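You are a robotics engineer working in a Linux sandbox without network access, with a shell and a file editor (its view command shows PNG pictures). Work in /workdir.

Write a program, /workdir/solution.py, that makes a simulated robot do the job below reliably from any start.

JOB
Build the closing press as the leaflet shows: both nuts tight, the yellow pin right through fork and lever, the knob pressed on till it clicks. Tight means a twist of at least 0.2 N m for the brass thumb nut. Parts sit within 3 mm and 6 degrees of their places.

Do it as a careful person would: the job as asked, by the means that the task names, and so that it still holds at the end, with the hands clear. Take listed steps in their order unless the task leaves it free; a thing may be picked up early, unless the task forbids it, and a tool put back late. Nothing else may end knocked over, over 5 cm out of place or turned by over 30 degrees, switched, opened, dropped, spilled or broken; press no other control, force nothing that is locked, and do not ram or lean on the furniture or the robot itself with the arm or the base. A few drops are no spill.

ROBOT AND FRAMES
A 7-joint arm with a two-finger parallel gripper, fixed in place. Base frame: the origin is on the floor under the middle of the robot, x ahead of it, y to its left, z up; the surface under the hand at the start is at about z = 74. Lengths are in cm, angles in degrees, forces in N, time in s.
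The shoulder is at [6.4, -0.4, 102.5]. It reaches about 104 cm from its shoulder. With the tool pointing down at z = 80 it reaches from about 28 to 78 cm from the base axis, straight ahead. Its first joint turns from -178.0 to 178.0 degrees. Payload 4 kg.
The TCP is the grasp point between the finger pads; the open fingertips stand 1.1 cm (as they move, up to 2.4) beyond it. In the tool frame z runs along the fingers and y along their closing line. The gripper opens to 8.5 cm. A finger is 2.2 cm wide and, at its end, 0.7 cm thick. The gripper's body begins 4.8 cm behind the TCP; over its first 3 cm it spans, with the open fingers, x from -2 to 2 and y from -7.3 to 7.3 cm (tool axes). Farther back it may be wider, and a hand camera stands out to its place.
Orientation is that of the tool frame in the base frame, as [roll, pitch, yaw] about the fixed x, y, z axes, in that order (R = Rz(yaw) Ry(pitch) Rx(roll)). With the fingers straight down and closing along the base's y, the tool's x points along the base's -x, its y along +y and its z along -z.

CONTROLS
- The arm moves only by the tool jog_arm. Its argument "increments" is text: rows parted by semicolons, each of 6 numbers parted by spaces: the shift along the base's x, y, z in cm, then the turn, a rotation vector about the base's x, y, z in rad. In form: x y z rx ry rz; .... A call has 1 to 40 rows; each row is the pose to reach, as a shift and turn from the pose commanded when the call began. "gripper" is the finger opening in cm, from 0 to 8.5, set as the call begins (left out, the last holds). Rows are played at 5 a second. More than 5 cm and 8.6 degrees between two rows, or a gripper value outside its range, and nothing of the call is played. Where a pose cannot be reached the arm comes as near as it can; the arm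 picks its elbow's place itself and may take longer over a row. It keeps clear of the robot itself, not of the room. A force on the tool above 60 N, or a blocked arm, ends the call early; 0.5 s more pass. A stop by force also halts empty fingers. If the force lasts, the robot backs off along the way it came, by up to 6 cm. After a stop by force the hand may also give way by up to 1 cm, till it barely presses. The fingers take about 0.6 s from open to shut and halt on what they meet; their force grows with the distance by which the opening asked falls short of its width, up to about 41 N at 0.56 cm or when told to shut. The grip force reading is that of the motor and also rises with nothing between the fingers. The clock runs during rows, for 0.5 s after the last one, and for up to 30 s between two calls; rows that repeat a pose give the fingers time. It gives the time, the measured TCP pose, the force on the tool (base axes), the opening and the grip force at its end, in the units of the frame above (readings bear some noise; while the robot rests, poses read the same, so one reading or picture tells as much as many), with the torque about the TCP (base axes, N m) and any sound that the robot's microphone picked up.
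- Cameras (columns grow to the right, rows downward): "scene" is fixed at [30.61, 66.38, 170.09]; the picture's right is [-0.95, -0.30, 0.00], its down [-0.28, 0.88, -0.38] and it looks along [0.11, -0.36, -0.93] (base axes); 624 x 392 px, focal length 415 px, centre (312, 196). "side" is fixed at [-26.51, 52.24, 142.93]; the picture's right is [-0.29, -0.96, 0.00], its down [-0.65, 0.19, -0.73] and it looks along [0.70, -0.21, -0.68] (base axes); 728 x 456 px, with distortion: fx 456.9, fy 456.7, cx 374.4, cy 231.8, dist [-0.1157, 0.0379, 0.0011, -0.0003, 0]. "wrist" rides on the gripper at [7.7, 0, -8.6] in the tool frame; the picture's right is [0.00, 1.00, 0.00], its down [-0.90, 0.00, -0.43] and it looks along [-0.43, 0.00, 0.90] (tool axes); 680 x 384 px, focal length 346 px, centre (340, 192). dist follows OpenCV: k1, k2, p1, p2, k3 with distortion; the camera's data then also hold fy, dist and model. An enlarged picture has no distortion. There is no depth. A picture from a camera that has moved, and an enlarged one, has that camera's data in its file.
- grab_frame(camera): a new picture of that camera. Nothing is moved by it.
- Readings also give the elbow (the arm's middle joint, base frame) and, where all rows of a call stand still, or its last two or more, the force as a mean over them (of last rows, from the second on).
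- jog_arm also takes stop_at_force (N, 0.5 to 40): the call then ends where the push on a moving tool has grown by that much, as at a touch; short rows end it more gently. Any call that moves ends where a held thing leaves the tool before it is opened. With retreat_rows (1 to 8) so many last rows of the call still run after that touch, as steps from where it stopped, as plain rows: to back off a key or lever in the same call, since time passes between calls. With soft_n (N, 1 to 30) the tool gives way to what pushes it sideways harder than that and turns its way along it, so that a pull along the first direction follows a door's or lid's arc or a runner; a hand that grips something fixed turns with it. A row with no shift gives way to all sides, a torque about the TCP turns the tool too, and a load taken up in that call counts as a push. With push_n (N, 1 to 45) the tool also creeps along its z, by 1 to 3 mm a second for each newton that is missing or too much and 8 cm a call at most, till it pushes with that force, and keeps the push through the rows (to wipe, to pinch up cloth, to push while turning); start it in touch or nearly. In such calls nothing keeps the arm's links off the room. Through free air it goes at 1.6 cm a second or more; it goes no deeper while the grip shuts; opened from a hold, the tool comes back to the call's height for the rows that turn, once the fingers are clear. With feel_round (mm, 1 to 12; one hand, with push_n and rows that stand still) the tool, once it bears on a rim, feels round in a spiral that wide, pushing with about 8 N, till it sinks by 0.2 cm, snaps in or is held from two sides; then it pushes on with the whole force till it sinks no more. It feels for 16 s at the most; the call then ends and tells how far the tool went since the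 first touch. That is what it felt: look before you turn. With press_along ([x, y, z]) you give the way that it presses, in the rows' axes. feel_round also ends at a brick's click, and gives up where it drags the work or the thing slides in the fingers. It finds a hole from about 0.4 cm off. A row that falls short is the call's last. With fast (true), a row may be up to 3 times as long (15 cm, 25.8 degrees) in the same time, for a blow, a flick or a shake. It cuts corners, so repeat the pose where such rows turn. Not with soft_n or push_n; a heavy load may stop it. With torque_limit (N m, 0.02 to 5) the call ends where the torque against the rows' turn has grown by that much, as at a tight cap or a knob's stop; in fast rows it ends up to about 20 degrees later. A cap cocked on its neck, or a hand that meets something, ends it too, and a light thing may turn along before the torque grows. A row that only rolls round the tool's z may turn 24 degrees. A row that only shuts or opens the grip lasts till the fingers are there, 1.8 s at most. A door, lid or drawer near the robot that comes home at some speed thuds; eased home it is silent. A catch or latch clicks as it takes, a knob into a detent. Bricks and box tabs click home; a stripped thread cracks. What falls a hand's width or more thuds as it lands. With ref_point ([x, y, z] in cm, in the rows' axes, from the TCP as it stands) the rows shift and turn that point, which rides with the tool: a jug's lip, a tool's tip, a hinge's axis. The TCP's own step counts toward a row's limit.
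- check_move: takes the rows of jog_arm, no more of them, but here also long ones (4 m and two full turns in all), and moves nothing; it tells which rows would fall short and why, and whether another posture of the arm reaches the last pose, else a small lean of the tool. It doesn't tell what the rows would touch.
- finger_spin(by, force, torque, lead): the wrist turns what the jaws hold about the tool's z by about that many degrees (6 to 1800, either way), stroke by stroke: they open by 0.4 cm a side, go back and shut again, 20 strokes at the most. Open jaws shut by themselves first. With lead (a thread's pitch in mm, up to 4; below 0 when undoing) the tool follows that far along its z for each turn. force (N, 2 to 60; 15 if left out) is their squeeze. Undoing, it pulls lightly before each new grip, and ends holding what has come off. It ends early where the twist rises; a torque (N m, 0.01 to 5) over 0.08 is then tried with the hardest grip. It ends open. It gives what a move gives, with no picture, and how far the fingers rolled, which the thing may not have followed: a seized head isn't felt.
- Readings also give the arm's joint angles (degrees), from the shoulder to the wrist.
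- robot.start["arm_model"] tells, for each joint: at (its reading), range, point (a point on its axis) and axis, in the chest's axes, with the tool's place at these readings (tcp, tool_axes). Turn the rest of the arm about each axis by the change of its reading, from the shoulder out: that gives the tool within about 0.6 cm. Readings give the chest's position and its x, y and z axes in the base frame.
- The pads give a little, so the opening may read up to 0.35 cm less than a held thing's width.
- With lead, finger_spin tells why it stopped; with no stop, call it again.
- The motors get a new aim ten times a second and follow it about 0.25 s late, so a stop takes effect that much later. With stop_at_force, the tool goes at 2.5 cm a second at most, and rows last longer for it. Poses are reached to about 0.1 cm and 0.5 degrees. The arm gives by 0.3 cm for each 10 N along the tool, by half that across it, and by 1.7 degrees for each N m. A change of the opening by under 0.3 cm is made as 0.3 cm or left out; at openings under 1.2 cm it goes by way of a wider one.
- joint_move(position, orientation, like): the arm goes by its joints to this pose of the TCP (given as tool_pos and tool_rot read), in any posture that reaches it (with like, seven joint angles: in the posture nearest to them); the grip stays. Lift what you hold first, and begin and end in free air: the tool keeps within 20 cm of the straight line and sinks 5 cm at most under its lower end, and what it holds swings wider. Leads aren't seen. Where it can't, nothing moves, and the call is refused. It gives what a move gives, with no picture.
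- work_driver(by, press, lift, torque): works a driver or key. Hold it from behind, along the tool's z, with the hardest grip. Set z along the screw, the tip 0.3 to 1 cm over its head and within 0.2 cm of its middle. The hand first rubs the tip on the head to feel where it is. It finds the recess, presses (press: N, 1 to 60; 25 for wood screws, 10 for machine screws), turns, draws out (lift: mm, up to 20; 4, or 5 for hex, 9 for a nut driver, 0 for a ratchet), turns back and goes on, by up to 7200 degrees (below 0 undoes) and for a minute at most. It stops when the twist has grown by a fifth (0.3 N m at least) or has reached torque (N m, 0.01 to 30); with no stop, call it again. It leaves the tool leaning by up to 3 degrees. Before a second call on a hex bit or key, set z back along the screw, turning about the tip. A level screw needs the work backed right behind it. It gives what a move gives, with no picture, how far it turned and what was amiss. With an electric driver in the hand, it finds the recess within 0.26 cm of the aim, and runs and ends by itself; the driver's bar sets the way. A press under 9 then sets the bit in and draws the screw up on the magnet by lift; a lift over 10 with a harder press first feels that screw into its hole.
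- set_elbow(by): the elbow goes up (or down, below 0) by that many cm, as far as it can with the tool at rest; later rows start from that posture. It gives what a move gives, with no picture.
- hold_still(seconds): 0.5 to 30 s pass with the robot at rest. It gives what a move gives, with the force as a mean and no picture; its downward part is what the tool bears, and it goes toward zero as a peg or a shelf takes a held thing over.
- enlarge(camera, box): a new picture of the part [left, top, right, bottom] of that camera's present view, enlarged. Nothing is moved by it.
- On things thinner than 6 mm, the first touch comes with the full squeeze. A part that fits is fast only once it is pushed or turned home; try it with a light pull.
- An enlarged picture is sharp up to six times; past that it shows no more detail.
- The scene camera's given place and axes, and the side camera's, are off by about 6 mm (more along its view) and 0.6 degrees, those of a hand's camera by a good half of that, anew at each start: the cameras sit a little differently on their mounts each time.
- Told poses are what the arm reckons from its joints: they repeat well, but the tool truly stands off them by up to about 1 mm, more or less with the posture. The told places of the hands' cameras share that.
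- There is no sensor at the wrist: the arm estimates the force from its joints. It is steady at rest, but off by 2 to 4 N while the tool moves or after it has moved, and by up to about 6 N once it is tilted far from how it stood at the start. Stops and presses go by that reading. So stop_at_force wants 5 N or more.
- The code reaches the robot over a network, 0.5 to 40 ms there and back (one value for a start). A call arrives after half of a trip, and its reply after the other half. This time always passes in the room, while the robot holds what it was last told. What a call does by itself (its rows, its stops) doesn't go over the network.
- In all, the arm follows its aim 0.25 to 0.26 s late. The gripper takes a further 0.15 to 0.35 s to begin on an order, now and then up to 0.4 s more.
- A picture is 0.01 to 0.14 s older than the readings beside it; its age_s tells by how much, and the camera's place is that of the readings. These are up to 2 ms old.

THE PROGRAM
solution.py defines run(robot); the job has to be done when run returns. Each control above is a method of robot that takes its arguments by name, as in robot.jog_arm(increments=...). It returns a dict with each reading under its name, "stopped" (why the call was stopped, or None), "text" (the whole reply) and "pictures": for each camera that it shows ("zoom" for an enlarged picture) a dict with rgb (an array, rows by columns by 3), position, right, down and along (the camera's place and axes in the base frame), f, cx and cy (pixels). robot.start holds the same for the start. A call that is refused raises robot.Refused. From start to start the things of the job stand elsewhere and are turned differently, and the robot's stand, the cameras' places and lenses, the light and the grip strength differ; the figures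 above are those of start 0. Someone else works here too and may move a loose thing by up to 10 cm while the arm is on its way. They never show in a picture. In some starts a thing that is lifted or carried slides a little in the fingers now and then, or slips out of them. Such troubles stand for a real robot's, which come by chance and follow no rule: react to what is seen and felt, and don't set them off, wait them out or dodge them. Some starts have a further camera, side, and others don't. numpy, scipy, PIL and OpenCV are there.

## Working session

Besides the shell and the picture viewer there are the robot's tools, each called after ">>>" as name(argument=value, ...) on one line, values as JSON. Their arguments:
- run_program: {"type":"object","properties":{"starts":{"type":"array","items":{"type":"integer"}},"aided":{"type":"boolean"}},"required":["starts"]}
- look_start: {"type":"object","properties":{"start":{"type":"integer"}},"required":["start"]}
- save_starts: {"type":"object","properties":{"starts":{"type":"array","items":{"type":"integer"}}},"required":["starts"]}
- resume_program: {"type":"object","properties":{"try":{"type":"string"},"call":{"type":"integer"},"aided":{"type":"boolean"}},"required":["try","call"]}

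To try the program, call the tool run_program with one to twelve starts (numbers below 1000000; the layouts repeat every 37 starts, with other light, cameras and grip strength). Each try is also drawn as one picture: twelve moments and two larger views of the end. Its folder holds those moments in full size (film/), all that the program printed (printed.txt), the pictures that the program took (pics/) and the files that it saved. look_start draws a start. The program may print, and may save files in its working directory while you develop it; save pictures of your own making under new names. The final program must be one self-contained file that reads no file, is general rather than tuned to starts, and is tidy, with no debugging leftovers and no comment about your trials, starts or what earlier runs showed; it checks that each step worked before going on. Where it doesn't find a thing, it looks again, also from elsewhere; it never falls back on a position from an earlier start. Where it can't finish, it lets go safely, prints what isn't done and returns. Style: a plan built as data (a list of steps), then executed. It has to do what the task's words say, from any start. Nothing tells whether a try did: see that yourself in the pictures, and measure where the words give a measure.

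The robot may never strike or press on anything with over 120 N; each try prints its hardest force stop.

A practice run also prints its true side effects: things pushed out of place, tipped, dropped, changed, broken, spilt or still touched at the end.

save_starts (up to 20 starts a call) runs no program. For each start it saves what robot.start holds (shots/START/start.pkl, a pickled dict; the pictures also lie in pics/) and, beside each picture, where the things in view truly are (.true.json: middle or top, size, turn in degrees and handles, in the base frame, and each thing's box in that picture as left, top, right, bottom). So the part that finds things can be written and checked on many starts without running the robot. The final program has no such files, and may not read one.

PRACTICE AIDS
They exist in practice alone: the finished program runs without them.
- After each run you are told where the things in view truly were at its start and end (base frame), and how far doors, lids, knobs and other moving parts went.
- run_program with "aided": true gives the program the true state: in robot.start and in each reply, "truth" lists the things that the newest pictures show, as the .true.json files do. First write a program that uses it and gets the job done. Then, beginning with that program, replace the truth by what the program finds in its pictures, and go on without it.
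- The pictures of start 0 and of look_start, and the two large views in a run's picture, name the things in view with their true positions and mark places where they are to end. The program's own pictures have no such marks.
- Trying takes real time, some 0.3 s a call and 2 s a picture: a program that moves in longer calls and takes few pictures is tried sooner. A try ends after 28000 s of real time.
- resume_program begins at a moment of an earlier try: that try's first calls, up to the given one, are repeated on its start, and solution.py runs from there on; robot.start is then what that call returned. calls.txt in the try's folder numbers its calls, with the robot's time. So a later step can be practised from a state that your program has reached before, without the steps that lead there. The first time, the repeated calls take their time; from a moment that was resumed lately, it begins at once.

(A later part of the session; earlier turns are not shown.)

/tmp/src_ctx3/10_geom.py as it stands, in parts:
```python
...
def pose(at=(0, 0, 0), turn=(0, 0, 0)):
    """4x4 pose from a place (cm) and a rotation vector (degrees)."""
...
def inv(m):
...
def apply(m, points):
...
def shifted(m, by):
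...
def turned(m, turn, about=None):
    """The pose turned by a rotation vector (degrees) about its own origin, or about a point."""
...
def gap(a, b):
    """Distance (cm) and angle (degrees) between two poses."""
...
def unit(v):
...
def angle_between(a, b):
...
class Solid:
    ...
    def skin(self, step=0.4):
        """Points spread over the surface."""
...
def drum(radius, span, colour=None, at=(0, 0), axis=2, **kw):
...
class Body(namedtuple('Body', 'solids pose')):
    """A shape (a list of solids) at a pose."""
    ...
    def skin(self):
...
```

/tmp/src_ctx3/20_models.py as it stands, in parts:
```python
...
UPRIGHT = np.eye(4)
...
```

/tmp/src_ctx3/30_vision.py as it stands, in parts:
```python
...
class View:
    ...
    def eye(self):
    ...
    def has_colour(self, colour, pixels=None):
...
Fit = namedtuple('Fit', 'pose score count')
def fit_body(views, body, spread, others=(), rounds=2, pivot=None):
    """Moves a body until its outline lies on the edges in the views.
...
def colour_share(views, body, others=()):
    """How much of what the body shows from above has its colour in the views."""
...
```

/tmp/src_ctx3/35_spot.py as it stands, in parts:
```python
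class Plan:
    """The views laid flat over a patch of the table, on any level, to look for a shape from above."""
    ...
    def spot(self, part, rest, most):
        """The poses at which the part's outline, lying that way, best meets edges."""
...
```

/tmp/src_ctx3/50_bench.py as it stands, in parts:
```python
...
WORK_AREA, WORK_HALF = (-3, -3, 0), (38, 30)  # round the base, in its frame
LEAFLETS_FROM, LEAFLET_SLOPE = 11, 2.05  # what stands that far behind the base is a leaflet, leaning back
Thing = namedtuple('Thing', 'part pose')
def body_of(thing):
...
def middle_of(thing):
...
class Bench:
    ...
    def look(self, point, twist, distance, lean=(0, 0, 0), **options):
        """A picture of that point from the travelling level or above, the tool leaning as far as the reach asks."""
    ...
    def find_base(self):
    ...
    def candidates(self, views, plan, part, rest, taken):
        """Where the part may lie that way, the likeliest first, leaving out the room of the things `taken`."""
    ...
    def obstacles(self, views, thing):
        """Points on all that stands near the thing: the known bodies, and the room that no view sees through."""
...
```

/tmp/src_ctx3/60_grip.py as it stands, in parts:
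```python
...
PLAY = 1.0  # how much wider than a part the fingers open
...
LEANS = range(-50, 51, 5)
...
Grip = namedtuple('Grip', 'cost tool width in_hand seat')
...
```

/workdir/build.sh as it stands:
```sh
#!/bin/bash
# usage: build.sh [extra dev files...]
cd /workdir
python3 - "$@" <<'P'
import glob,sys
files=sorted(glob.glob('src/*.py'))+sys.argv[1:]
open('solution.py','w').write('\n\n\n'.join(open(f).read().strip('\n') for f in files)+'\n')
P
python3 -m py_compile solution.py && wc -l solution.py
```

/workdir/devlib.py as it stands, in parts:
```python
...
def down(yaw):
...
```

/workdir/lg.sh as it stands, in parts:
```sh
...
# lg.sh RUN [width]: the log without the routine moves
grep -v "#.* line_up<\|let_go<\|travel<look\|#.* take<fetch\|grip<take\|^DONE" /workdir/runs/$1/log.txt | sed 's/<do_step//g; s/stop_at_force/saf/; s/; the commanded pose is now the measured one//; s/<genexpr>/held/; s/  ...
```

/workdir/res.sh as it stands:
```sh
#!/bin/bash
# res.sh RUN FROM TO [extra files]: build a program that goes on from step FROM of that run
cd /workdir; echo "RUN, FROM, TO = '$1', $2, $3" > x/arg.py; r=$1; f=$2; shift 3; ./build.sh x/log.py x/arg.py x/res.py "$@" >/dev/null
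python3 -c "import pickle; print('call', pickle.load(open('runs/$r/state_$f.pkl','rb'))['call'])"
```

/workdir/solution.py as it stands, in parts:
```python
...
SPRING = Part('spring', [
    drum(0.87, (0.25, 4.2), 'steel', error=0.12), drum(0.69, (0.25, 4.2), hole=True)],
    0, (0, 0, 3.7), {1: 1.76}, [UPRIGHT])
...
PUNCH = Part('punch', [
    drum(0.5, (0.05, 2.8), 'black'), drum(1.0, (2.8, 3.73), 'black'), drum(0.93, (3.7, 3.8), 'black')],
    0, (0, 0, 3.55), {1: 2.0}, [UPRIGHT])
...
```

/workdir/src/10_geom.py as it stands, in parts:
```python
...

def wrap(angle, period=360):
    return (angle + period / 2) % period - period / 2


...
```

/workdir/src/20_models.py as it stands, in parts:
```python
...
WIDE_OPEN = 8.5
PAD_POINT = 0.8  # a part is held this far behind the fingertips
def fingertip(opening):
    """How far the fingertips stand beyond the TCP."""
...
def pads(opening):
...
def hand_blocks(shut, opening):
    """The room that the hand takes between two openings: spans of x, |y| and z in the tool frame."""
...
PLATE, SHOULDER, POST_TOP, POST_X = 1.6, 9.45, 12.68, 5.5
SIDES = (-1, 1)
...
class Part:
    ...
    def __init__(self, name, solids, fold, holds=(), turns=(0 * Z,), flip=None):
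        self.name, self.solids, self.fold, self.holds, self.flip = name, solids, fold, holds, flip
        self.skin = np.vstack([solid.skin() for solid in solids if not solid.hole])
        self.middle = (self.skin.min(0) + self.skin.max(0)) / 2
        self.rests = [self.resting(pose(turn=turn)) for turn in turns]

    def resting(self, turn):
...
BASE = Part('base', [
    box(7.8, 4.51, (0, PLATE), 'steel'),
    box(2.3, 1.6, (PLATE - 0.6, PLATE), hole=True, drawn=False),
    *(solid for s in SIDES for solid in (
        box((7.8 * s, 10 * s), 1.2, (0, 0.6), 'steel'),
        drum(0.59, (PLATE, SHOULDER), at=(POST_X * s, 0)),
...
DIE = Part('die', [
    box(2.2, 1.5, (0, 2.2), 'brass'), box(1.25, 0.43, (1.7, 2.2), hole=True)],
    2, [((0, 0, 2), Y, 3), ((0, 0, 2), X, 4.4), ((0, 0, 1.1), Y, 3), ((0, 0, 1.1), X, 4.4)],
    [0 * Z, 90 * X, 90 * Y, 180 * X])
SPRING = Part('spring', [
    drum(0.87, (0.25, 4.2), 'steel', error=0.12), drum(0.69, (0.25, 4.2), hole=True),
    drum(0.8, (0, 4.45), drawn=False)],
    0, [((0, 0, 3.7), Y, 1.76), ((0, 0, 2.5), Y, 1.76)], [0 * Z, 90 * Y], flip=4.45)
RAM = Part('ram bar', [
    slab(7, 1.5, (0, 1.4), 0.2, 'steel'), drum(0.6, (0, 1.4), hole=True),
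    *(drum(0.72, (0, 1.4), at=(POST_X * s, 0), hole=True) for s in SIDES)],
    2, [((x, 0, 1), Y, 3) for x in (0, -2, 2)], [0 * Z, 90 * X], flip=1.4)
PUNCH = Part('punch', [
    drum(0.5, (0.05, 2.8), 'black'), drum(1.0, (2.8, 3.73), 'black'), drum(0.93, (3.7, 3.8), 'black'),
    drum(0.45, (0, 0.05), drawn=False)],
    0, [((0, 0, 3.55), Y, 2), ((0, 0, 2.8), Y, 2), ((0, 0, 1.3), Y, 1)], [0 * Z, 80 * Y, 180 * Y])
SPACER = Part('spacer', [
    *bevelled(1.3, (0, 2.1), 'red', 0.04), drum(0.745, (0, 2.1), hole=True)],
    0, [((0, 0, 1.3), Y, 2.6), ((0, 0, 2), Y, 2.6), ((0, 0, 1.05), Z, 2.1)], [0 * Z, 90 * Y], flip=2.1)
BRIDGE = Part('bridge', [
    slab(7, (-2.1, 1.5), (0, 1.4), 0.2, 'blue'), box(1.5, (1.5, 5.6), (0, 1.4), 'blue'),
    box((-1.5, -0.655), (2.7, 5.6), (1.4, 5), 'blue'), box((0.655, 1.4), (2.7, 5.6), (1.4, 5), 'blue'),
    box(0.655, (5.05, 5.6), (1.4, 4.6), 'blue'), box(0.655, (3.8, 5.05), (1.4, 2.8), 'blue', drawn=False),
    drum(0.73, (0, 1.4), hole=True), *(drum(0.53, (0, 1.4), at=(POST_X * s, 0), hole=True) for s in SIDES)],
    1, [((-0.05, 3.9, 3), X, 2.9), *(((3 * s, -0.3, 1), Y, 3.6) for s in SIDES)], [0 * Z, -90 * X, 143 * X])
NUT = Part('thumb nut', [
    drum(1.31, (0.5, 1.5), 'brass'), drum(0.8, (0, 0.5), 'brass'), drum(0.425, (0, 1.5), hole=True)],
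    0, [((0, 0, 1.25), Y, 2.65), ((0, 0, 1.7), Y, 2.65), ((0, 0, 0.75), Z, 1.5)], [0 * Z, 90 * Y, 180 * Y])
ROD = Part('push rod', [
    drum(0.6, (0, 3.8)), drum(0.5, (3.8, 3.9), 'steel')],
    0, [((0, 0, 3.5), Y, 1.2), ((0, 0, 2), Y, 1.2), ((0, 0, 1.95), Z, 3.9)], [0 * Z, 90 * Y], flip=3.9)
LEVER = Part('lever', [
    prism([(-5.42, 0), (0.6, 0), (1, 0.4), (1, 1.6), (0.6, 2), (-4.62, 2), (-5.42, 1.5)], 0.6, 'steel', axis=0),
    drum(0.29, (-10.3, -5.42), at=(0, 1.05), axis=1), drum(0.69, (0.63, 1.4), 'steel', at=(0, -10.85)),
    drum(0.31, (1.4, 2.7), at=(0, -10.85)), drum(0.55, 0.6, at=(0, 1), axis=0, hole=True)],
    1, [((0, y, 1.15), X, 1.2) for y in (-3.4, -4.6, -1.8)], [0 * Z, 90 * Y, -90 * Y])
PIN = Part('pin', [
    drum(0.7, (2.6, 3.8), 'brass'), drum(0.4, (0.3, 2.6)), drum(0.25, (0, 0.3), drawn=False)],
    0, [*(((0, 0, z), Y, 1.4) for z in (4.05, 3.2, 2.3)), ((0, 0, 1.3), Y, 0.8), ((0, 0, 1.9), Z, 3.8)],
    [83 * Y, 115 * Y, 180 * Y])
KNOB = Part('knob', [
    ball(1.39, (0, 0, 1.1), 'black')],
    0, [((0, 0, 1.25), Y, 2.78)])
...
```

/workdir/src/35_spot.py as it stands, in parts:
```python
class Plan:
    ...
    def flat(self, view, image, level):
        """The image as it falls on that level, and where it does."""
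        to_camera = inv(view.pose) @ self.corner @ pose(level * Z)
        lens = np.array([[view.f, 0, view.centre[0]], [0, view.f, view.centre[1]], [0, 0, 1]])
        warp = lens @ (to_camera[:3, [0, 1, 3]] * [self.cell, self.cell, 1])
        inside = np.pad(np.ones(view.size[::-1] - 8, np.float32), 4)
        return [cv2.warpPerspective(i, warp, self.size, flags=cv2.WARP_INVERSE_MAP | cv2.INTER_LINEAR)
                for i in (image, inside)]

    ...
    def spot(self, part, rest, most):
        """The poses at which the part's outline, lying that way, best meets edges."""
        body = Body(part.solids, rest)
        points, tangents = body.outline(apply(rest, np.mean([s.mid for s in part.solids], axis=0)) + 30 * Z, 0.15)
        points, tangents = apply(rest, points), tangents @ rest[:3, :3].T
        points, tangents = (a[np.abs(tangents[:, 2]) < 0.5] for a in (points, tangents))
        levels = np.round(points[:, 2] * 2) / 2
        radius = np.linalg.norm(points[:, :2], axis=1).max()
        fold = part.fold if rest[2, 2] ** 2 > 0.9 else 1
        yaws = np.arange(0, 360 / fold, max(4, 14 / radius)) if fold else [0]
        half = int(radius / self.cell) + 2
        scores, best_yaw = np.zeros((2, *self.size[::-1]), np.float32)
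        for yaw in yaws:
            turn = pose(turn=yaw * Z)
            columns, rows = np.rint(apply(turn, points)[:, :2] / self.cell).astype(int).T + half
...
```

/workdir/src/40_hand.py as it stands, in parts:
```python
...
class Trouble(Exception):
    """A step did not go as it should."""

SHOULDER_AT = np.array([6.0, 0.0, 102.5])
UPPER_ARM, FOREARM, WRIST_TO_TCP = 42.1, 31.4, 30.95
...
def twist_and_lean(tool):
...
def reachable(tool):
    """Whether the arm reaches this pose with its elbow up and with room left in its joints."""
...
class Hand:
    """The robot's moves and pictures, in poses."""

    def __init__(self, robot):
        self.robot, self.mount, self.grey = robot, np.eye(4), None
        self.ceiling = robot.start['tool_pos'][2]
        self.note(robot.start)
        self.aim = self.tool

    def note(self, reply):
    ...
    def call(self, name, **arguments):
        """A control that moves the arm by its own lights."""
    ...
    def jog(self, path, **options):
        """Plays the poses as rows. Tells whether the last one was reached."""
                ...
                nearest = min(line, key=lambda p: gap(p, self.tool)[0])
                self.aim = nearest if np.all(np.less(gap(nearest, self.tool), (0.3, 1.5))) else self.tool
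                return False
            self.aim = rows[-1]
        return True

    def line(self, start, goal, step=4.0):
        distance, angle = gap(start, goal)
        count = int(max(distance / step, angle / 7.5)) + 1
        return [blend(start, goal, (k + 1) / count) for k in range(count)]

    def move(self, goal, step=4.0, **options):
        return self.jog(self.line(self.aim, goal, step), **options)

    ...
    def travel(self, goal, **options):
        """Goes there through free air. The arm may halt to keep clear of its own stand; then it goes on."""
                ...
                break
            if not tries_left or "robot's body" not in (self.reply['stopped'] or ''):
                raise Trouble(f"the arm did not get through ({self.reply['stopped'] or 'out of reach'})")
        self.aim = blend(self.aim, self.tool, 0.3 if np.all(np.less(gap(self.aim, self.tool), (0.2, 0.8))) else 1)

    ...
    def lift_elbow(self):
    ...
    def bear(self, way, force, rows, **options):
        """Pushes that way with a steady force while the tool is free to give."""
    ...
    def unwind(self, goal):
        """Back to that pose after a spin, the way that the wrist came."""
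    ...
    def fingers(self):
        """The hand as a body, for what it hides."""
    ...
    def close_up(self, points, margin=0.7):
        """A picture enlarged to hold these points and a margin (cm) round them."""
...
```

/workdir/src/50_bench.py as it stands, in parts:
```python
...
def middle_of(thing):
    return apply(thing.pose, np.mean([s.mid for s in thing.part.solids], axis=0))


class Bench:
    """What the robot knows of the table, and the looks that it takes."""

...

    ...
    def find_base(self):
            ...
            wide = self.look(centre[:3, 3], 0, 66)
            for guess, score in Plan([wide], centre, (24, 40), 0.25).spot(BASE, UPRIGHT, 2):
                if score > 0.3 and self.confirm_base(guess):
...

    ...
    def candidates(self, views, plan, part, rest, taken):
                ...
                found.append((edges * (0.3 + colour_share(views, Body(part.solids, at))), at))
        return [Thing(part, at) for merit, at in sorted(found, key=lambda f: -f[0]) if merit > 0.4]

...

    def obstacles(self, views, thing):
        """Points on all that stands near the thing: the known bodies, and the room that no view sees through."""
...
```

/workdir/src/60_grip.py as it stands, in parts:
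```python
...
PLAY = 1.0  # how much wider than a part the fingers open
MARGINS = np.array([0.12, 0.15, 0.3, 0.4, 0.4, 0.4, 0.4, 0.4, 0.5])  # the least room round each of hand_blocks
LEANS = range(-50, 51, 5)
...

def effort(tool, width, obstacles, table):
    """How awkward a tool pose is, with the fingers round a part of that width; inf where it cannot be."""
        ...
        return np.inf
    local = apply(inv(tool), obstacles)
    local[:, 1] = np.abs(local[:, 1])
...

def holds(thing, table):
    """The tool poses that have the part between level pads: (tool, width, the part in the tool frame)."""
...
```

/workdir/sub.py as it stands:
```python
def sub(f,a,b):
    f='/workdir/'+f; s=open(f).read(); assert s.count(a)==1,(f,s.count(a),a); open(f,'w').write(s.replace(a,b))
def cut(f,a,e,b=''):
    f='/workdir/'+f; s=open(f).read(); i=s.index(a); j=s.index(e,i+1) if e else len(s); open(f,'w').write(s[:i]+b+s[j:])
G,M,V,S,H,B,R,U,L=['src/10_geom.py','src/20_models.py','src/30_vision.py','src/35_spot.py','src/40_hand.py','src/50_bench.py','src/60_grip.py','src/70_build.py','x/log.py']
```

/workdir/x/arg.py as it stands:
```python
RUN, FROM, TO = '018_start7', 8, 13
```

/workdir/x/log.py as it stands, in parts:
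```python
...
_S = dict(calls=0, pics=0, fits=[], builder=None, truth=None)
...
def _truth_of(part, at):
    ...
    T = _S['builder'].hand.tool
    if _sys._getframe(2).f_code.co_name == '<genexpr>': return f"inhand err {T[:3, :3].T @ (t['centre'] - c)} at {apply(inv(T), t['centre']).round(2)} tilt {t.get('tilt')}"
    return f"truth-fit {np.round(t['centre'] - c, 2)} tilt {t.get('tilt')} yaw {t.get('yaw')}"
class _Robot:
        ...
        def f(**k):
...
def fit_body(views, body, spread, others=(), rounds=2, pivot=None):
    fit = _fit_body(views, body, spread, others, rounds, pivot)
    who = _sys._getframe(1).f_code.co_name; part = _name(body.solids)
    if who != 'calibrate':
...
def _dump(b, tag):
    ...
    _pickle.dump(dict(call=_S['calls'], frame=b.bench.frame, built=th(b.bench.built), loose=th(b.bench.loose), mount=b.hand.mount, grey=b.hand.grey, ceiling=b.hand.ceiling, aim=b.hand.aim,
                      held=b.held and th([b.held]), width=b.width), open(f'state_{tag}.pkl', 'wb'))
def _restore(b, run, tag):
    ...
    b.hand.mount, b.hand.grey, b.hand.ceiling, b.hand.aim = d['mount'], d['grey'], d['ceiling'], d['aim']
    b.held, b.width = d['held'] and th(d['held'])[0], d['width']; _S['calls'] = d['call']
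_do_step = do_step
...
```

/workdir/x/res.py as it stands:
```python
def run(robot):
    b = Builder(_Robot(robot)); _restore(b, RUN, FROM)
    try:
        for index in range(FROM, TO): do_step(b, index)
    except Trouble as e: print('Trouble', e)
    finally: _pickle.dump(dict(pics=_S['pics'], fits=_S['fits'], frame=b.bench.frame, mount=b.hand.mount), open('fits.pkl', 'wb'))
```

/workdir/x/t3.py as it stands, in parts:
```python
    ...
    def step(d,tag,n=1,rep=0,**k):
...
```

```bash
cd /workdir && python3 - <<'P'
from sub import *
sub(M,""", drum(0.69, (0.25, 4.2), hole=True),
    drum(0.8, (0, 4.45), drawn=False)],""",", drum(0.69, (0.25, 4.2), hole=True)],")
sub(M,""", drum(0.93, (3.7, 3.8), 'black'),
    drum(0.45, (0, 0.05), drawn=False)],""",", drum(0.93, (3.7, 3.8), 'black')],")
sub(M,"self.rests = [self.resting(pose(turn=turn)) for turn in turns]","self.rests = [self.resting(pose(turn=turn)) if turn.any() else pose() for turn in turns]")
sub(B,"    return apply(thing.pose, np.mean([s.mid for s in thing.part.solids], axis=0))","    return apply(thing.pose, thing.part.middle)")
sub(B,"spot(BASE, UPRIGHT, 2)","spot(BASE, pose(), 2)")
sub(S,"apply(rest, np.mean([s.mid for s in part.solids], axis=0))","apply(rest, part.middle)")
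sub(S,"fold = part.fold if rest[2, 2] ** 2 > 0.9 else 1","fold = part.fold if on_end(rest) else 1")
sub(G,"def wrap(angle","""def on_end(m):
    \"\"\"Whether the pose's z points about straight up or down.\"\"\"
    return abs(m[2, 2]) > 0.95


def wrap(angle""")
# ---- bench
cut(B,"        return [Thing(part, at) for merit, at in sorted(found","    def obstacles(",'''        return [(merit, Thing(part, at)) for merit, at in sorted(found, key=lambda f: -f[0]) if merit > 0.4]

    def scan(self, twist=80):
        """Views of the whole work area, each spot from two sides."""
        spots = [(x, y) for x in (-23, -2, 19) for y in (-16, 9)]
        return [self.look(apply(self.frame, [x, y, 0]), side * twist, 42)
                for side in (1, -1) for x, y in spots[::side]]

    def plan_for(self, part, views, centre, half):
        return Plan(views, self.frame @ pose(centre), half, 0.25 if np.ptp(part.skin) > 8 else 0.14)

    def survey(self, wanted, twist=80):
        """Looks over the whole work area and notes where the wanted parts lie. Gives the views."""
        views = self.scan(twist)
        fine, coarse = (self.plan_for(part, views, WORK_AREA, WORK_HALF) for part in (PIN, RAM))
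        self.loose = []
        for part in (p for p in PLAINEST_FIRST if p in wanted):
            plan = coarse if np.ptp(part.skin) > 8 else fine
            found = self.candidates(views, plan, part, part.rests[0], self.built + self.loose)
            self.loose += [thing for _, thing in found[:wanted.count(part)]]
        return views

    def likeliest(self, views, part, centre, half, taken):
        """Where in that patch the part may lie, whichever way up."""
        plan = self.plan_for(part, views, centre, half)
        found = [pair for rest in part.rests for pair in self.candidates(views, plan, part, rest, taken)[:2]]
        return [thing for _, thing in sorted(found, key=lambda pair: -pair[0])]

    def whereabouts(self, part, wanted):
        """The places that are worth a closer look for the part: as noted, then from new looks over the table."""
        yield from [thing for thing in self.loose if thing.part is part]
        for twist in (80, 35):
            views = self.survey(wanted, twist)
            others = [thing for thing in self.loose if thing.part is not part]
            for taken in (self.built + others, self.built):
                yield from self.likeliest(views, part, WORK_AREA, WORK_HALF, taken)[:2]

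    def measure(self, views, guess):
        """Fits a guess to the views, lying flat or propped up. Gives how well it shows there, and the thing."""
        others = [body_of(o) for o in self.built + self.loose if 1 < gap(o.pose, guess.pose)[0] < 14]
        turn = 0 if on_end(guess.pose) and not guess.part.fold else 5
        pivot = pose(middle_of(guess))
        flat, propped = (fit_body(views, body_of(guess), spread, others, pivot=pivot)
                         for spread in ((0.3, 0.3, 0.1, 0, 0, turn), (0.4, 0.4, 0.4, 8, 8, turn)))
        fit = better(flat, propped, guess.part)
        found = Thing(guess.part, fit.pose)
        return fit.score * (colour_share(views, body_of(found), others) > 0.3), found

    def examine(self, thing):
        """Looks at a noted thing from three sides. Gives it as it lies now (or None), and what stands round it."""
        part, middle = thing.part, middle_of(thing)
        side = np.sign(self.hand.reply['joint angles'][6]) or 1
        views = [self.look(middle, side * twist, 33, gripper=WIDE_OPEN) for twist in (95, 0, -95)]
        self.loose = [other for other in self.loose if other.part is not part or gap(other.pose, thing.pose)[0] > 1]
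        score, found = self.measure(views, thing)
        if score < 0.8:
            taken = self.built + [other for other in self.loose if other.part is part]
            for guess in self.likeliest(views, part, apply(inv(self.frame), middle) * (X + Y), (16, 16), taken):
                other_score, other = self.measure(views, guess)
                if other_score + 0.1 * is_usual(other) > score + 0.1 * is_usual(found) + 0.02:
                    score, found = other_score, other
        if score < 0.55:
            return None, None
        self.loose.insert(0, found)
        return found, self.obstacles(views, found)

    def clearing(self, part):
        """A free place on the table within easy reach, and what stands round it."""
        views = self.scan()
        plan = Plan(views, self.frame @ pose(WORK_AREA), WORK_HALF, 0.25)
        mat, seen = np.sum([plan.flat(v, v.has_colour('mat').astype(np.float32), 0) for v in views], axis=0)
        room = plan.cell * cv2.distanceTransform((mat > 0.5 * seen + 0.1).astype(np.uint8), cv2.DIST_L2, 3)
        rows, columns = np.indices(room.shape)
        places = apply(plan.corner, plan.cell * np.stack([columns, rows, 0 * rows], -1))
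        reach = np.linalg.norm((places - SHOULDER_AT)[..., :2], axis=-1)
        merit = np.minimum(room, np.ptp(part.skin) / 2 + 7) - 0.2 * np.abs(reach - 50).clip(6)
        merit -= 20 * (apply(inv(self.frame), places)[..., 1] > LEAFLETS_FROM - 5)
        place = self.frame.copy()
        place[:3, 3] = places.reshape(-1, 3)[merit.argmax()]
        return place, self.obstacles(views, Thing(part, place))

''')
sub(B,'''class Bench:''','''def off_usual(part, at):
    """By how many degrees the part at that pose is tipped from its usual rest."""
    return abs(angle_between(at[:3, 2], Z) - angle_between(part.rests[0][:3, 2], Z))


def is_usual(thing):
    return off_usual(*thing) < 15


def better(tight, wide, part):
    """The fit with less freedom, unless the other one is clearly better."""
    return wide if wide.score > tight.score + 0.06 + max(solid.error for solid in part.solids) else tight


class Bench:''')
sub(S,'''        inside = np.pad(np.ones(view.size[::-1] - 8, np.float32), 4)
        return [cv2.warpPerspective(i, warp, self.size, flags=cv2.WARP_INVERSE_MAP | cv2.INTER_LINEAR)
                for i in (image, inside)]''','''        inside = np.pad(np.ones(view.size[::-1] - 8, np.float32), 4)
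        return [cv2.warpPerspective(i, warp, self.size, flags=cv2.WARP_INVERSE_MAP | cv2.INTER_LINEAR)
                for i in (image, inside)]''')
# ---- grip
sub(R,"MARGINS = np.array([0.12, 0.15,","MARGINS = np.array([0.12, 0.12, 0.15,")
cut(R,"def effort(","    local = apply(inv(tool), obstacles)",'''def lowest(tool, width):
    """The height of the hand's lowest point."""
    ends = hand_blocks(width, width + PLAY)
    ends[:, 1, 0] = -ends[:, 1, 1]
    return tool[2, 3] + (ends * tool[2, :3, None]).min(2).sum(1).min()


def effort(tool, width, obstacles, table):
    """How awkward a tool pose is, with the fingers round a part of that width; inf where it cannot be."""
    if not reachable(tool) or lowest(tool, width) < table + 0.1:
        return np.inf
    blocks = hand_blocks(width, width + PLAY)
''')
cut(R,"def holds(",None,'''def closings(part, at, axis):
    """The level lines along which the fingers can shut on the part's axis."""
    if part.fold or axis is Z:
        return [s * at[:3, :3] @ axis for s in SIDES if abs(at[2, :3] @ axis) < 0.2]
    if on_end(at):
        return [pose(turn=yaw * Z)[:3, 1] for yaw in range(0, 360, 15)]
    return [s * np.cross(Z, at[:3, 2]) for s in SIDES]


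def pinching(point, closing, width, lean=0):
    """The tool pose that has this point between its pads."""
    y = unit(closing * (X + Y))
    tool = np.eye(4)
    tool[:3] = np.column_stack([np.cross(y, -Z), y, -Z, point])
    return tool @ pose(turn=lean * Y) @ pose((PAD_POINT - fingertip(width)) * Z)


def squeezed(part, in_hand, axis):
    """The part in the tool frame once the pads have set it straight."""
    if not part.fold and axis is not Z:
        in_hand = in_hand @ pose(turn=np.degrees(np.arctan2(-in_hand[1, 0], in_hand[1, 1])) * Z)
    across = in_hand[:3, :3] @ axis
    return turned(in_hand, np.degrees(np.cross(across, np.sign(across[1]) * Y)), apply(in_hand, part.middle))


def holds(thing):
    """All ways to take the thing, the plainest first: (what speaks against it, its pose, the hold, closing, lean)."""
    part, at = thing
    either_end = [at, at @ pose(part.flip * Z, 180 * Y)] if part.flip else [at]
    return sorted(((15 * min(rank, 1) + abs(lean), end, hold, closing, lean)
                   for end in either_end if not part.flip or end[2, 2] > -0.5
                   for rank, hold in enumerate(part.holds)
                   for closing in closings(part, end, hold[1]) for lean in LEANS), key=lambda way: way[0])


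def best_grip(thing, around, seats, seat_effort, table):
    """The grip that is least awkward at both ends, or None. seat_effort(tool, width) rates the far end."""
    best, far_end = None, {}
    near = around[np.linalg.norm(around - middle_of(thing), axis=1) < 22]
    for against, at, (point, axis, width), closing, lean in holds(thing):
        if best and against + 16 > best.cost:
            break
        tool = pinching(apply(at, point), closing, width, lean)
        tool = shifted(tool, np.clip(table + 0.16 - lowest(tool, width), 0, 1.3) * Z)
        in_hand = squeezed(thing.part, inv(tool) @ at, axis)
        key = tuple(np.round(in_hand, 2).flat)
        if key not in far_end:
            far_end[key] = min((seat_effort(seat @ inv(in_hand), width), k) for k, seat in enumerate(seats))
        cost, index = far_end[key]
        if cost < (best.cost if best else np.inf):
            cost += against - abs(lean) + effort(tool, width, near, table)
        if cost < (best.cost if best else np.inf):
            best = Grip(cost, tool, width, in_hand, seats[index])
    return best
''')
# ---- hand
sub(H,"""        self.ceiling = robot.start['tool_pos'][2]
""","""        self.ceiling = robot.start['tool_pos'][2]
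        self.holding = None
""")
sub(H,'''    """The robot's moves and pictures, in poses."""''','''    """The robot's moves and pictures, in poses. `holding` is the width of what the fingers are to keep hold of."""''')
sub(H,"""                self.aim = nearest if np.all(np.less(gap(nearest, self.tool), (0.3, 1.5))) else self.tool
                return False
            self.aim = rows[-1]
        return True
""","""                self.aim = nearest if np.all(np.less(gap(nearest, self.tool), (0.3, 1.5))) else self.tool
            else:
                self.aim = rows[-1]
            if self.has_lost_hold():
                raise Trouble('the part slipped out of the fingers')
            if self.aim is not rows[-1]:
                return False
        return True

    def has_lost_hold(self):
        return self.holding is not None and self.opening < self.holding - 0.45
""")
sub(H,"""            if not tries_left or "robot's body" not in (self.reply['stopped'] or ''):
                raise Trouble(f"the arm did not get through ({self.reply['stopped'] or 'out of reach'})")
""","""            why = self.reply['stopped'] or 'out of reach'
            if not tries_left or self.reply['stopped'] and "robot's body" not in why:
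                raise Trouble(f'the arm did not get through ({why})')
            self.lift_elbow()
""")
P
cat > src/70_build.py <<'E'
# ---------------------------------------------------------------- building

PITCH = 1.25  # mm, the posts' thread
TIGHT, TIGHTEN_TO = 0.22, 0.3  # N m: the least twist that a nut has to take, and the twist aimed at
TOUCH, FIRM = 7, 12  # N: where a guarded move ends, in free air and in a fit


def variants(part, seat, round_step=15):
    """The poses in which the part fills its seat equally well."""
    return [seat @ pose(turn=turn * Z) for turn in np.arange(0, 360, 360 / part.fold if part.fold else round_step)]


class Builder:
    """Fetches parts and fits them. `held` is the part in the fingers, with its pose in the tool frame."""

    def __init__(self, robot):
        self.hand = Hand(robot)
        self.bench = Bench(self.hand)
        self.held, self.taken_from = None, None

    @property
    def table(self):
        return self.bench.frame[2, 3]

    def host(self, step):
        return next(thing for thing in self.bench.built if thing.part is step.host)

    def carried(self):
        return Thing(self.held.part, self.hand.tool @ self.held.pose)

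    def in_the_way(self, but=None):
        """What may hide things from the hand's camera."""
        things = [thing for thing in self.bench.built if thing is not but]
        return [self.hand.fingers(), *(body_of(thing) for thing in things)]

    # ---- fetching

    def find(self, part, wanted):
        for thing in self.bench.whereabouts(part, wanted):
            found, around = self.bench.examine(thing)
            if found:
                return found, around
        raise GiveUp(f'the {part.name} is not to be seen')

    def fetch(self, step, wanted):
        """Ends with the part in the fingers, held so that it can go into its seat. Gives the seat, in the host's frame."""
        host = self.host(step).pose
        press = np.vstack([body_of(thing).skin() for thing in self.bench.built])

        def seat_effort(tool, width):
            sight = 0 if step.camera is None else 25 * (1 - tool[:3, 0] @ host[:3, :3] @ step.camera)
            return effort(shifted(tool, step.drop * Z), width, press, self.table) + sight

        for _ in range(4):
            thing, around = self.find(step.part, wanted)
            grip = best_grip(thing, around, variants(step.part, host @ step.seat), seat_effort, self.table)
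            if grip:
                self.take(thing, grip)
                return inv(host) @ grip.seat
            self.lay_out(thing, around)
        raise Trouble(f'the {step.part.name} cannot be gripped for its seat')

    def lay_out(self, thing, around):
        """Moves a part that cannot be gripped for its seat to a free place, as near to its usual rest as can be."""
        part = thing.part
        place, there = self.bench.clearing(part)

        def seat_effort(tool, width):
            return effort(shifted(tool, 0.1 * Z), width, there, self.table) + abs(twist_and_lean(tool)[1][1])

        for rest in sorted(part.rests, key=lambda rest: off_usual(part, rest)):
            seats = [seat for yaw in range(0, 360, 30) for seat in variants(part, place @ pose(turn=yaw * Z) @ rest, 180)]
            grip = best_grip(thing, around, seats, seat_effort, self.table)
            if grip:
                self.take(thing, grip)
                return self.set_down(grip.seat)
        raise Trouble(f'the fingers have no room at the {part.name}')

    def take(self, thing, grip):
        hand, part = self.hand, thing.part
        top = body_of(thing).skin()[:, 2].max()
        rise = (min(top - lowest(grip.tool, grip.width), 3) + 1.8) * Z
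        hand.travel(shifted(grip.tool, rise), gripper=grip.width + PLAY)
        view, others = hand.close_up(body_of(thing).skin(), 1.2), self.in_the_way()
        turn = 0 if on_end(thing.pose) and not part.fold else 2
        fit = fit_body([view], body_of(thing), (0.15, 0.15, 0, 0, 0, turn), others, pivot=pose(middle_of(thing)))
        if fit.score < 0.45 or colour_share([view], Body(part.solids, fit.pose), others) < 0.2:
            raise Trouble(f'the {part.name} is no longer where it was')
        tool = fit.pose @ inv(thing.pose) @ grip.tool
        hand.move(shifted(tool, rise))
        if not hand.move(tool, step=0.5, stop_at_force=TOUCH):
            raise Trouble(f'the fingers met something on the way to the {part.name}')
        hand.grip(0)
        if not -0.45 < hand.opening - grip.width < 0.2:
            raise Trouble(f'the fingers missed the {part.name}')
        self.bench.loose = [other for other in self.bench.loose if other is not thing]
        self.held, self.taken_from, hand.holding = Thing(part, grip.in_hand), tool @ grip.in_hand, hand.opening
        hand.move(shifted(hand.aim, 1.5 * Z), step=0.8)
        self.check_hold((0.15, 0.04, 0.04, 1.5, 0.8, 1))

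    def check_hold(self, expected=(0.02, 0.02, 0.02, 0.3, 0.3, 0.3)):
        """Measures how the part sits in the fingers."""
        hand, part = self.hand, self.held.part
        body = body_of(self.carried())
        view = hand.close_up(body.skin())
        pivot = hand.tool @ pose((fingertip(hand.holding) - PAD_POINT) * Z)
        fits = (fit_body([view], body, spread, self.in_the_way(), pivot=pivot)
                for spread in (expected, (0.4, 0.04, 0.4, 5, 10, 3)))
        self.held = Thing(part, inv(hand.tool) @ better(*fits, part).pose)

    def set_down(self, at):
        hand, part = self.hand, self.held.part
        hand.travel(shifted(at @ inv(self.held.pose), 2.5 * Z))
        self.check_hold()
        tool = at @ inv(self.held.pose)
        hand.move(shifted(tool, 1.2 * Z))
        hand.move(shifted(tool, -0.05 * Z), step=0.2, stop_at_force=TOUCH)
        self.bench.loose.insert(0, Thing(part, at))
        self.let_go()

    def let_go(self):
        hand = self.hand
        self.held, hand.holding = None, None
        hand.grip(min(hand.opening + PLAY, WIDE_OPEN))
        hand.move(shifted(hand.aim, 2.5 * Z), step=1)

    def recover(self):
        """Gets the hand empty and free after a mishap."""
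        if self.held and not self.hand.has_lost_hold():
            with contextlib.suppress(Trouble):
                return self.set_down(self.taken_from)
        if self.held:
            part, at = self.held.part, middle_of(self.carried())
            self.bench.loose.insert(0, Thing(part, pose([*at[:2], self.table]) @ part.rests[0]))
        self.let_go()

    # ---- fitting

    def sight_host(self, step):
        """The host's pose as the hand's camera sees it from here."""
        host = self.host(step)
        view = self.hand.close_up(body_of(host).skin())
        others = self.in_the_way(but=host) + ([body_of(self.carried())] if self.held else [])
        fit = fit_body([view], body_of(host), (0.1, 0.1, 0.1, step.play, 0, 0.4 + step.play), others)
        return fit.pose if fit.score > 0.5 else host.pose

    def line_up(self, step, seat):
        """Brings the part just short of where it enters. Gives the tool pose that has it home, and the way out."""
        hand, host = self.hand, self.host(step).pose
        out = (host @ seat)[:3, 2]
        ready = shifted(host @ seat @ inv(self.held.pose), (step.entry + 1.2) * out)
        hand.move(ready) if gap(hand.aim, ready)[0] < 2 else hand.travel(ready)
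        self.check_hold()
        home = self.sight_host(step) @ seat @ inv(self.held.pose)
        hand.move(shifted(home, (step.entry + 0.8) * out))
        hand.move(shifted(home, (step.entry + 0.3) * out), step=0.25, stop_at_force=TOUCH)
        return home, out

    def advance(self, home, out, until, force=TOUCH, step=0.12):
        """Goes along the axis, at the most till `until` is left. Gives what is left to go."""
        hand = self.hand
        hand.move(shifted(hand.aim, (until - (hand.aim - home)[:3, 3] @ out) * out), step=step, stop_at_force=force)
        return (hand.tool - home)[:3, 3] @ out

    def work_in(self, home, out, until):
        """Goes in till `until` is left, feeling its way where the part catches. Gives what is left to go."""
        left = self.advance(home, out, until - 0.15)
        for _ in range(3):
            note('left', left)
            if left < until + 0.15:
                break
            self.hand.bear(-out, 8, 5, feel_round=3)
            left = self.advance(home, out, until - 0.15, FIRM)
        return left

    def insert(self, step, seat):
        """Slides the held part in and lets go of it. Where it sticks, it is drawn back and lined up anew."""
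        for _ in range(3):
            home, out = self.line_up(step, seat)
            if self.work_in(home, out, step.drop) < step.drop + 0.4:
                return self.let_go()
            if self.advance(home, out, step.entry + 1.2, 2 * FIRM, 0.3) < step.entry:
                self.let_go()
                break
        raise Trouble(f'the {step.part.name} sticks')

    def come_to(self, step, seat, height, width, clear):
        """Brings the empty hand upright to `clear` short of a point on the seated part's axis, that far from its foot.

        Gives the tool pose that has the point between pads of that width, and the way out.
        """
        hand, host = self.hand, self.host(step).pose
        out = (host @ seat)[:3, 2]
        tools = [pinching(apply(host @ seat, height * Z), side * host[:3, 1], width) for side in SIDES]
        tool = min(tools, key=lambda tool: abs(twist_and_lean(tool)[0] - 20))
        ready, opening = shifted(tool, clear * out), width and width + PLAY
        hand.move(ready, gripper=opening) if np.all(np.less(gap(hand.aim, ready), 3)) else hand.travel(ready, gripper=opening)
        home = self.sight_host(step) @ inv(host) @ tool
        hand.move(shifted(home, clear * out))
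        return home, out

    def screw_tight(self, step, seat):
        hand = self.hand
        home, out = self.come_to(step, seat, 1.25, 2.65, 3.5)
        left = self.advance(home, out, 0.7, step=0.5)
        for _ in range(8):
            reply = hand.call('finger_spin', by=720, lead=PITCH, torque=TIGHTEN_TO)
            left = max(left - reply['fingers rolled'] / 3600 * PITCH, 0)
            hand.unwind(shifted(home, left * out))
            if reply['stopped'] and 'twist' not in reply['stopped']:
                raise Trouble(f"the nut would not turn ({reply['stopped']})")
            if (reply['stopped'] or not left) and self.last_twist() > TIGHT and self.last_twist() > TIGHT:
                return self.let_go()
        raise Trouble('the nut does not come tight')

    def last_twist(self):
        """Tightens the nut between the open fingers by one slow stroke. Gives the twist (N m) that it took."""
        hand, start, opening = self.hand, self.hand.aim, self.hand.opening
        hand.grip(0)
        hand.jog([start @ pose(turn=angle * Z) for angle in range(3, 40, 3)], torque_limit=TIGHTEN_TO + 0.15)
        twist = hand.reply['moment'][2]
        hand.grip(opening)
        hand.jog([hand.aim @ pose(turn=angle * Z) for angle in (3, 6)])
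        note('twist', twist, hand.reply['moment'][2])
        twist -= hand.reply['moment'][2]
        hand.move(start)
        return twist

    def push_home(self, step, seat):
        home, out = self.come_to(step, seat, 4.9, 0, step.entry + 0.6)
        left = self.advance(home, out, -0.5, 20, 0.2)
        note('pushed', left)
        self.advance(home, out, left + 0.6, 2 * FIRM, 0.3)

    def press_on(self, step, seat):
        home, out = self.come_to(step, seat, 3.3, 0, step.entry + 1.5)
        left = self.advance(home, out, -4, 30, 0.2)
        note('pressed', left)
        self.advance(home, out, 1.5, 40, 0.3)

    def inspect(self, step, seat):
        """Looks at the seat from two sides. Gives the part as it sits there or short of there, or None."""
        bench, host = self.bench, self.host(step)
        seated = Thing(step.part, host.pose @ seat)
        side = np.sign(self.hand.reply['joint angles'][6]) or 1
        views = [bench.look(middle_of(seated), side * 70, 26, 30 * s * X - 28 * Y, gripper=WIDE_OPEN) for s in SIDES]
        for view in views:
            others = [body_of(thing) for thing in (seated, *bench.built) if thing is not host]
            fit = fit_body([view], body_of(host), (0.2, 0.2, 0.2, 0, 0, 0.4), others)
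            view.pose = host.pose @ inv(fit.pose) @ view.pose
        best, others = Fit(None, 0.5, 0), [body_of(thing) for thing in bench.built]
        for short in np.arange(0, step.entry + 0.5, 0.8):
            at = seated.pose @ pose(short * Z)
            fit = fit_body(views, Body(step.part.solids, at), (0.15, 0.15, 0.4, 3, 3, 3 * bool(step.part.fold)),
                           others, pivot=at @ pose(step.part.middle))
            if fit.score > best.score + 0.05 and colour_share(views, Body(step.part.solids, fit.pose), others) > 0.25:
                best = fit
            if best.score > 0.75:
                break
        return Thing(step.part, best.pose) if best.count else None

    def do(self, step, wanted):
        """Carries a step through, going back as far as a mishap makes it needful."""
        seat, secured = None, False
        for _ in range(8):
            try:
                if seat is None:
                    seat, secured = self.fetch(step, wanted), False
                    self.insert(step, seat)
                seated, found = Thing(step.part, self.host(step).pose @ seat), self.inspect(step, seat)
                if found and step.secure and not secured:
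                    step.secure(self, step, seat)
                    secured, found = True, self.inspect(step, seat)
                note('verdict', found and (middle_of(found) - middle_of(seated), gap(found.pose, seated.pose)[1]))
                if found and np.linalg.norm(middle_of(found) - middle_of(seated)) < 0.25 and gap(found.pose, seated.pose)[1] < 5:
                    self.bench.loose = [t for t in self.bench.loose if not (t.part is step.part and gap(t.pose, seated.pose)[0] < 3)]
                    return self.bench.built.append(seated)
                secured = False
                if not (found and step.secure):
                    seat = None
                    self.bench.loose.insert(0, found or seated)
            except Trouble:
                self.recover()
        raise GiveUp(f'the {step.part.name} does not go into its place')


# seat: the part's pose in the frame of its host; entry: how far it travels from where it enters to its seat;
# drop: how far short of its seat it is let go; secure: what the empty hand does to it then;
# camera: the side, in the host's frame, from which the seat shows best; play: degrees that the host can turn.
Step = namedtuple('Step', 'name part host seat entry drop secure camera play', defaults=(0, None, None, 0))

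PLAN = [
    Step('die into the pocket', DIE, BASE, pose((0, 0, 0.8)), 0.8),
    Step('left spring', SPRING, BASE, pose((-POST_X, 0, PLATE)), 11.1, drop=1.6),
    Step('right spring', SPRING, BASE, pose((POST_X, 0, PLATE)), 11.1, drop=1.6),
    Step('ram bar onto the posts', RAM, BASE, pose((0, 0, 6.1)), 6.6),
    Step('punch into the ram bar', PUNCH, RAM, pose((0, 0, -1.4)), 2.8, drop=0.3),
    Step('left spacer', SPACER, BASE, pose((-POST_X, 0, 7.5)), 5.2),
    Step('right spacer', SPACER, BASE, pose((POST_X, 0, 7.5)), 5.2),
    Step('bridge onto the posts', BRIDGE, BASE, pose((0, 0, 9.6)), 3.1),
    Step('left thumb nut', NUT, BASE, pose((-POST_X, 0, 11)), 1.7, drop=0.85, secure=Builder.screw_tight),
    Step('right thumb nut', NUT, BASE, pose((POST_X, 0, 11)), 1.7, drop=0.85, secure=Builder.screw_tight),
    Step('push rod into the bridge', ROD, BRIDGE, pose((0, 0, -1.1)), 2.5),
    Step('lever into the fork', LEVER, BRIDGE, pose((0, 4, 2.8)), 2.2, camera=Y),
    Step('pin through fork and lever', PIN, BRIDGE, pose((-1.2, 4, 3.8), 90 * Y), 2.6, secure=Builder.push_home, camera=X),
    Step('knob onto the lever', KNOB, LEVER, pose((0, -10.85, 1.4)), 1.3, drop=0.5, secure=Builder.press_on, camera=Y, play=1),
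]


def set_up(builder):
    builder.bench.find_base()
    builder.bench.survey([step.part for step in PLAN])


def do_step(builder, index):
    builder.do(PLAN[index], [step.part for step in PLAN[index:]])


def run(robot):
    builder = Builder(robot)
    set_up(builder)
    for index in range(len(PLAN)):
        do_step(builder, index)
E
python3 - <<'P'
from sub import *
sub(H,'''SHOULDER_AT = ''','''class GiveUp(Exception):
    """The job cannot be finished."""


SHOULDER_AT = ''')
sub(L,"held=b.held and th([b.held]), width=b.width)","held=b.held and th([b.held]), width=b.hand.holding)")
sub(L,"b.held, b.width = d['held'] and th(d['held'])[0], d['width'];","b.held = d['held'] and th(d['held'])[0]; b.hand.holding = b.held and d['width'];")
sub(L,"    except Trouble as e: print('Trouble', e)","    except (Trouble, GiveUp) as e: print('Trouble', e); note('GAVE UP', e)")
sub('x/res.py',"except Trouble as e","except (Trouble, GiveUp) as e")
sub(L,"if _sys._getframe(2).f_code.co_name == '<genexpr>':","if _S['builder'].held and _S['builder'].held.part is part:")
sub(L,"who = _sys._getframe(1).f_code.co_name; part","who = _sys._getframe(1).f_code.co_name; who = _sys._getframe(2).f_code.co_name if who == '<genexpr>' else who; part")
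P
sed -i 's/<do_step\/\/g;/<do_step\/\/g; s\/<do \/ \/;/' lg.sh; cat lg.sh; ./res.sh 026_start7 12 13
```

```text
#!/bin/bash
# lg.sh RUN [width]: the log without the routine moves
grep -v "#.* line_up<\|let_go<\|travel<look\|#.* take<fetch\|grip<take\|^DONE" /workdir/runs/$1/log.txt | sed 's/<do_step//g; s/<do / /; s/stop_at_force/saf/; s/; the commanded pose is now the measured one//; s/<genexpr>/held/; s/  */ /g' | cut -c1-${2:-210}
call 398
```

>>> resume_program(try="026_start7", call=398, aided=true)

```text
start 7: the program ran to its end; ended at 1189 s after 84 calls; force stops 0; side effects: none; picture: runs/027_start7/film.png
truly, at the start (base frame, cm): brass die middle [40.7, 34.3, 75.1], turned -128.0 degrees; ram bar middle [23.6, 38.2, 74.7], turned 138.0 degrees; black punch middle [46.0, 61.9, 75.9], turned 89.0 degrees; blue bridge middle [53.2, 25.0, 76.5], turned -42.0 degrees; push rod middle [60.5, 44.3, 75.9], turned 8.0 degrees; steel lever middle [22.1, 48.9, 75.4], turned -132.0 degrees; yellow pivot pin middle [65.7, 33.7, 74.6], turned 174.0 degrees; return spring middle [32.4, 39.6, 76.2], turned 95.0 degrees; red spacer middle [30.3, 46.9, 75.0], turned -11.0 degrees; return spring middle [42.6, 65.9, 76.2], turned -6.0 degrees; red spacer middle [34.0, 32.9, 75.0], turned -131.0 degrees; black ball knob middle [28.3, 58.3, 75.3], turned -63.0 degrees; brass thumb nut middle [34.3, 61.9, 74.7], turned 163.0 degrees; brass thumb nut middle [38.5, 41.3, 74.7], turned -37.0 degrees
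truly, at the end (base frame, cm): brass die middle [46.3, 47.1, 75.9], turned -45.0 degrees; ram bar middle [46.3, 47.0, 80.8], turned 135.0 degrees; blue bridge middle [47.5, 48.3, 86.1], turned -45.0 degrees; push rod middle [46.3, 47.1, 84.4], turned -38.0 degrees; steel lever middle [45.3, 46.2, 87.7], turned -45.0 degrees; yellow pivot pin middle [49.6, 49.4, 87.3], turned -45.0 degrees; red spacer middle [42.4, 51.0, 82.5], turned -27.0 degrees; return spring middle [42.4, 50.9, 77.8], turned -10.0 degrees; black ball knob middle [28.3, 58.3, 75.3], turned -63.0 degrees; brass thumb nut middle [42.4, 50.9, 85.7], turned 103.0 degrees; brass thumb nut middle [50.2, 43.2, 85.7], turned 86.0 degrees; pin rack middle [61.2, 36.4, 75.1], turned -45.0 degrees; leaflet middle [67.9, 62.2, 87.3], turned -52.0 degrees
```

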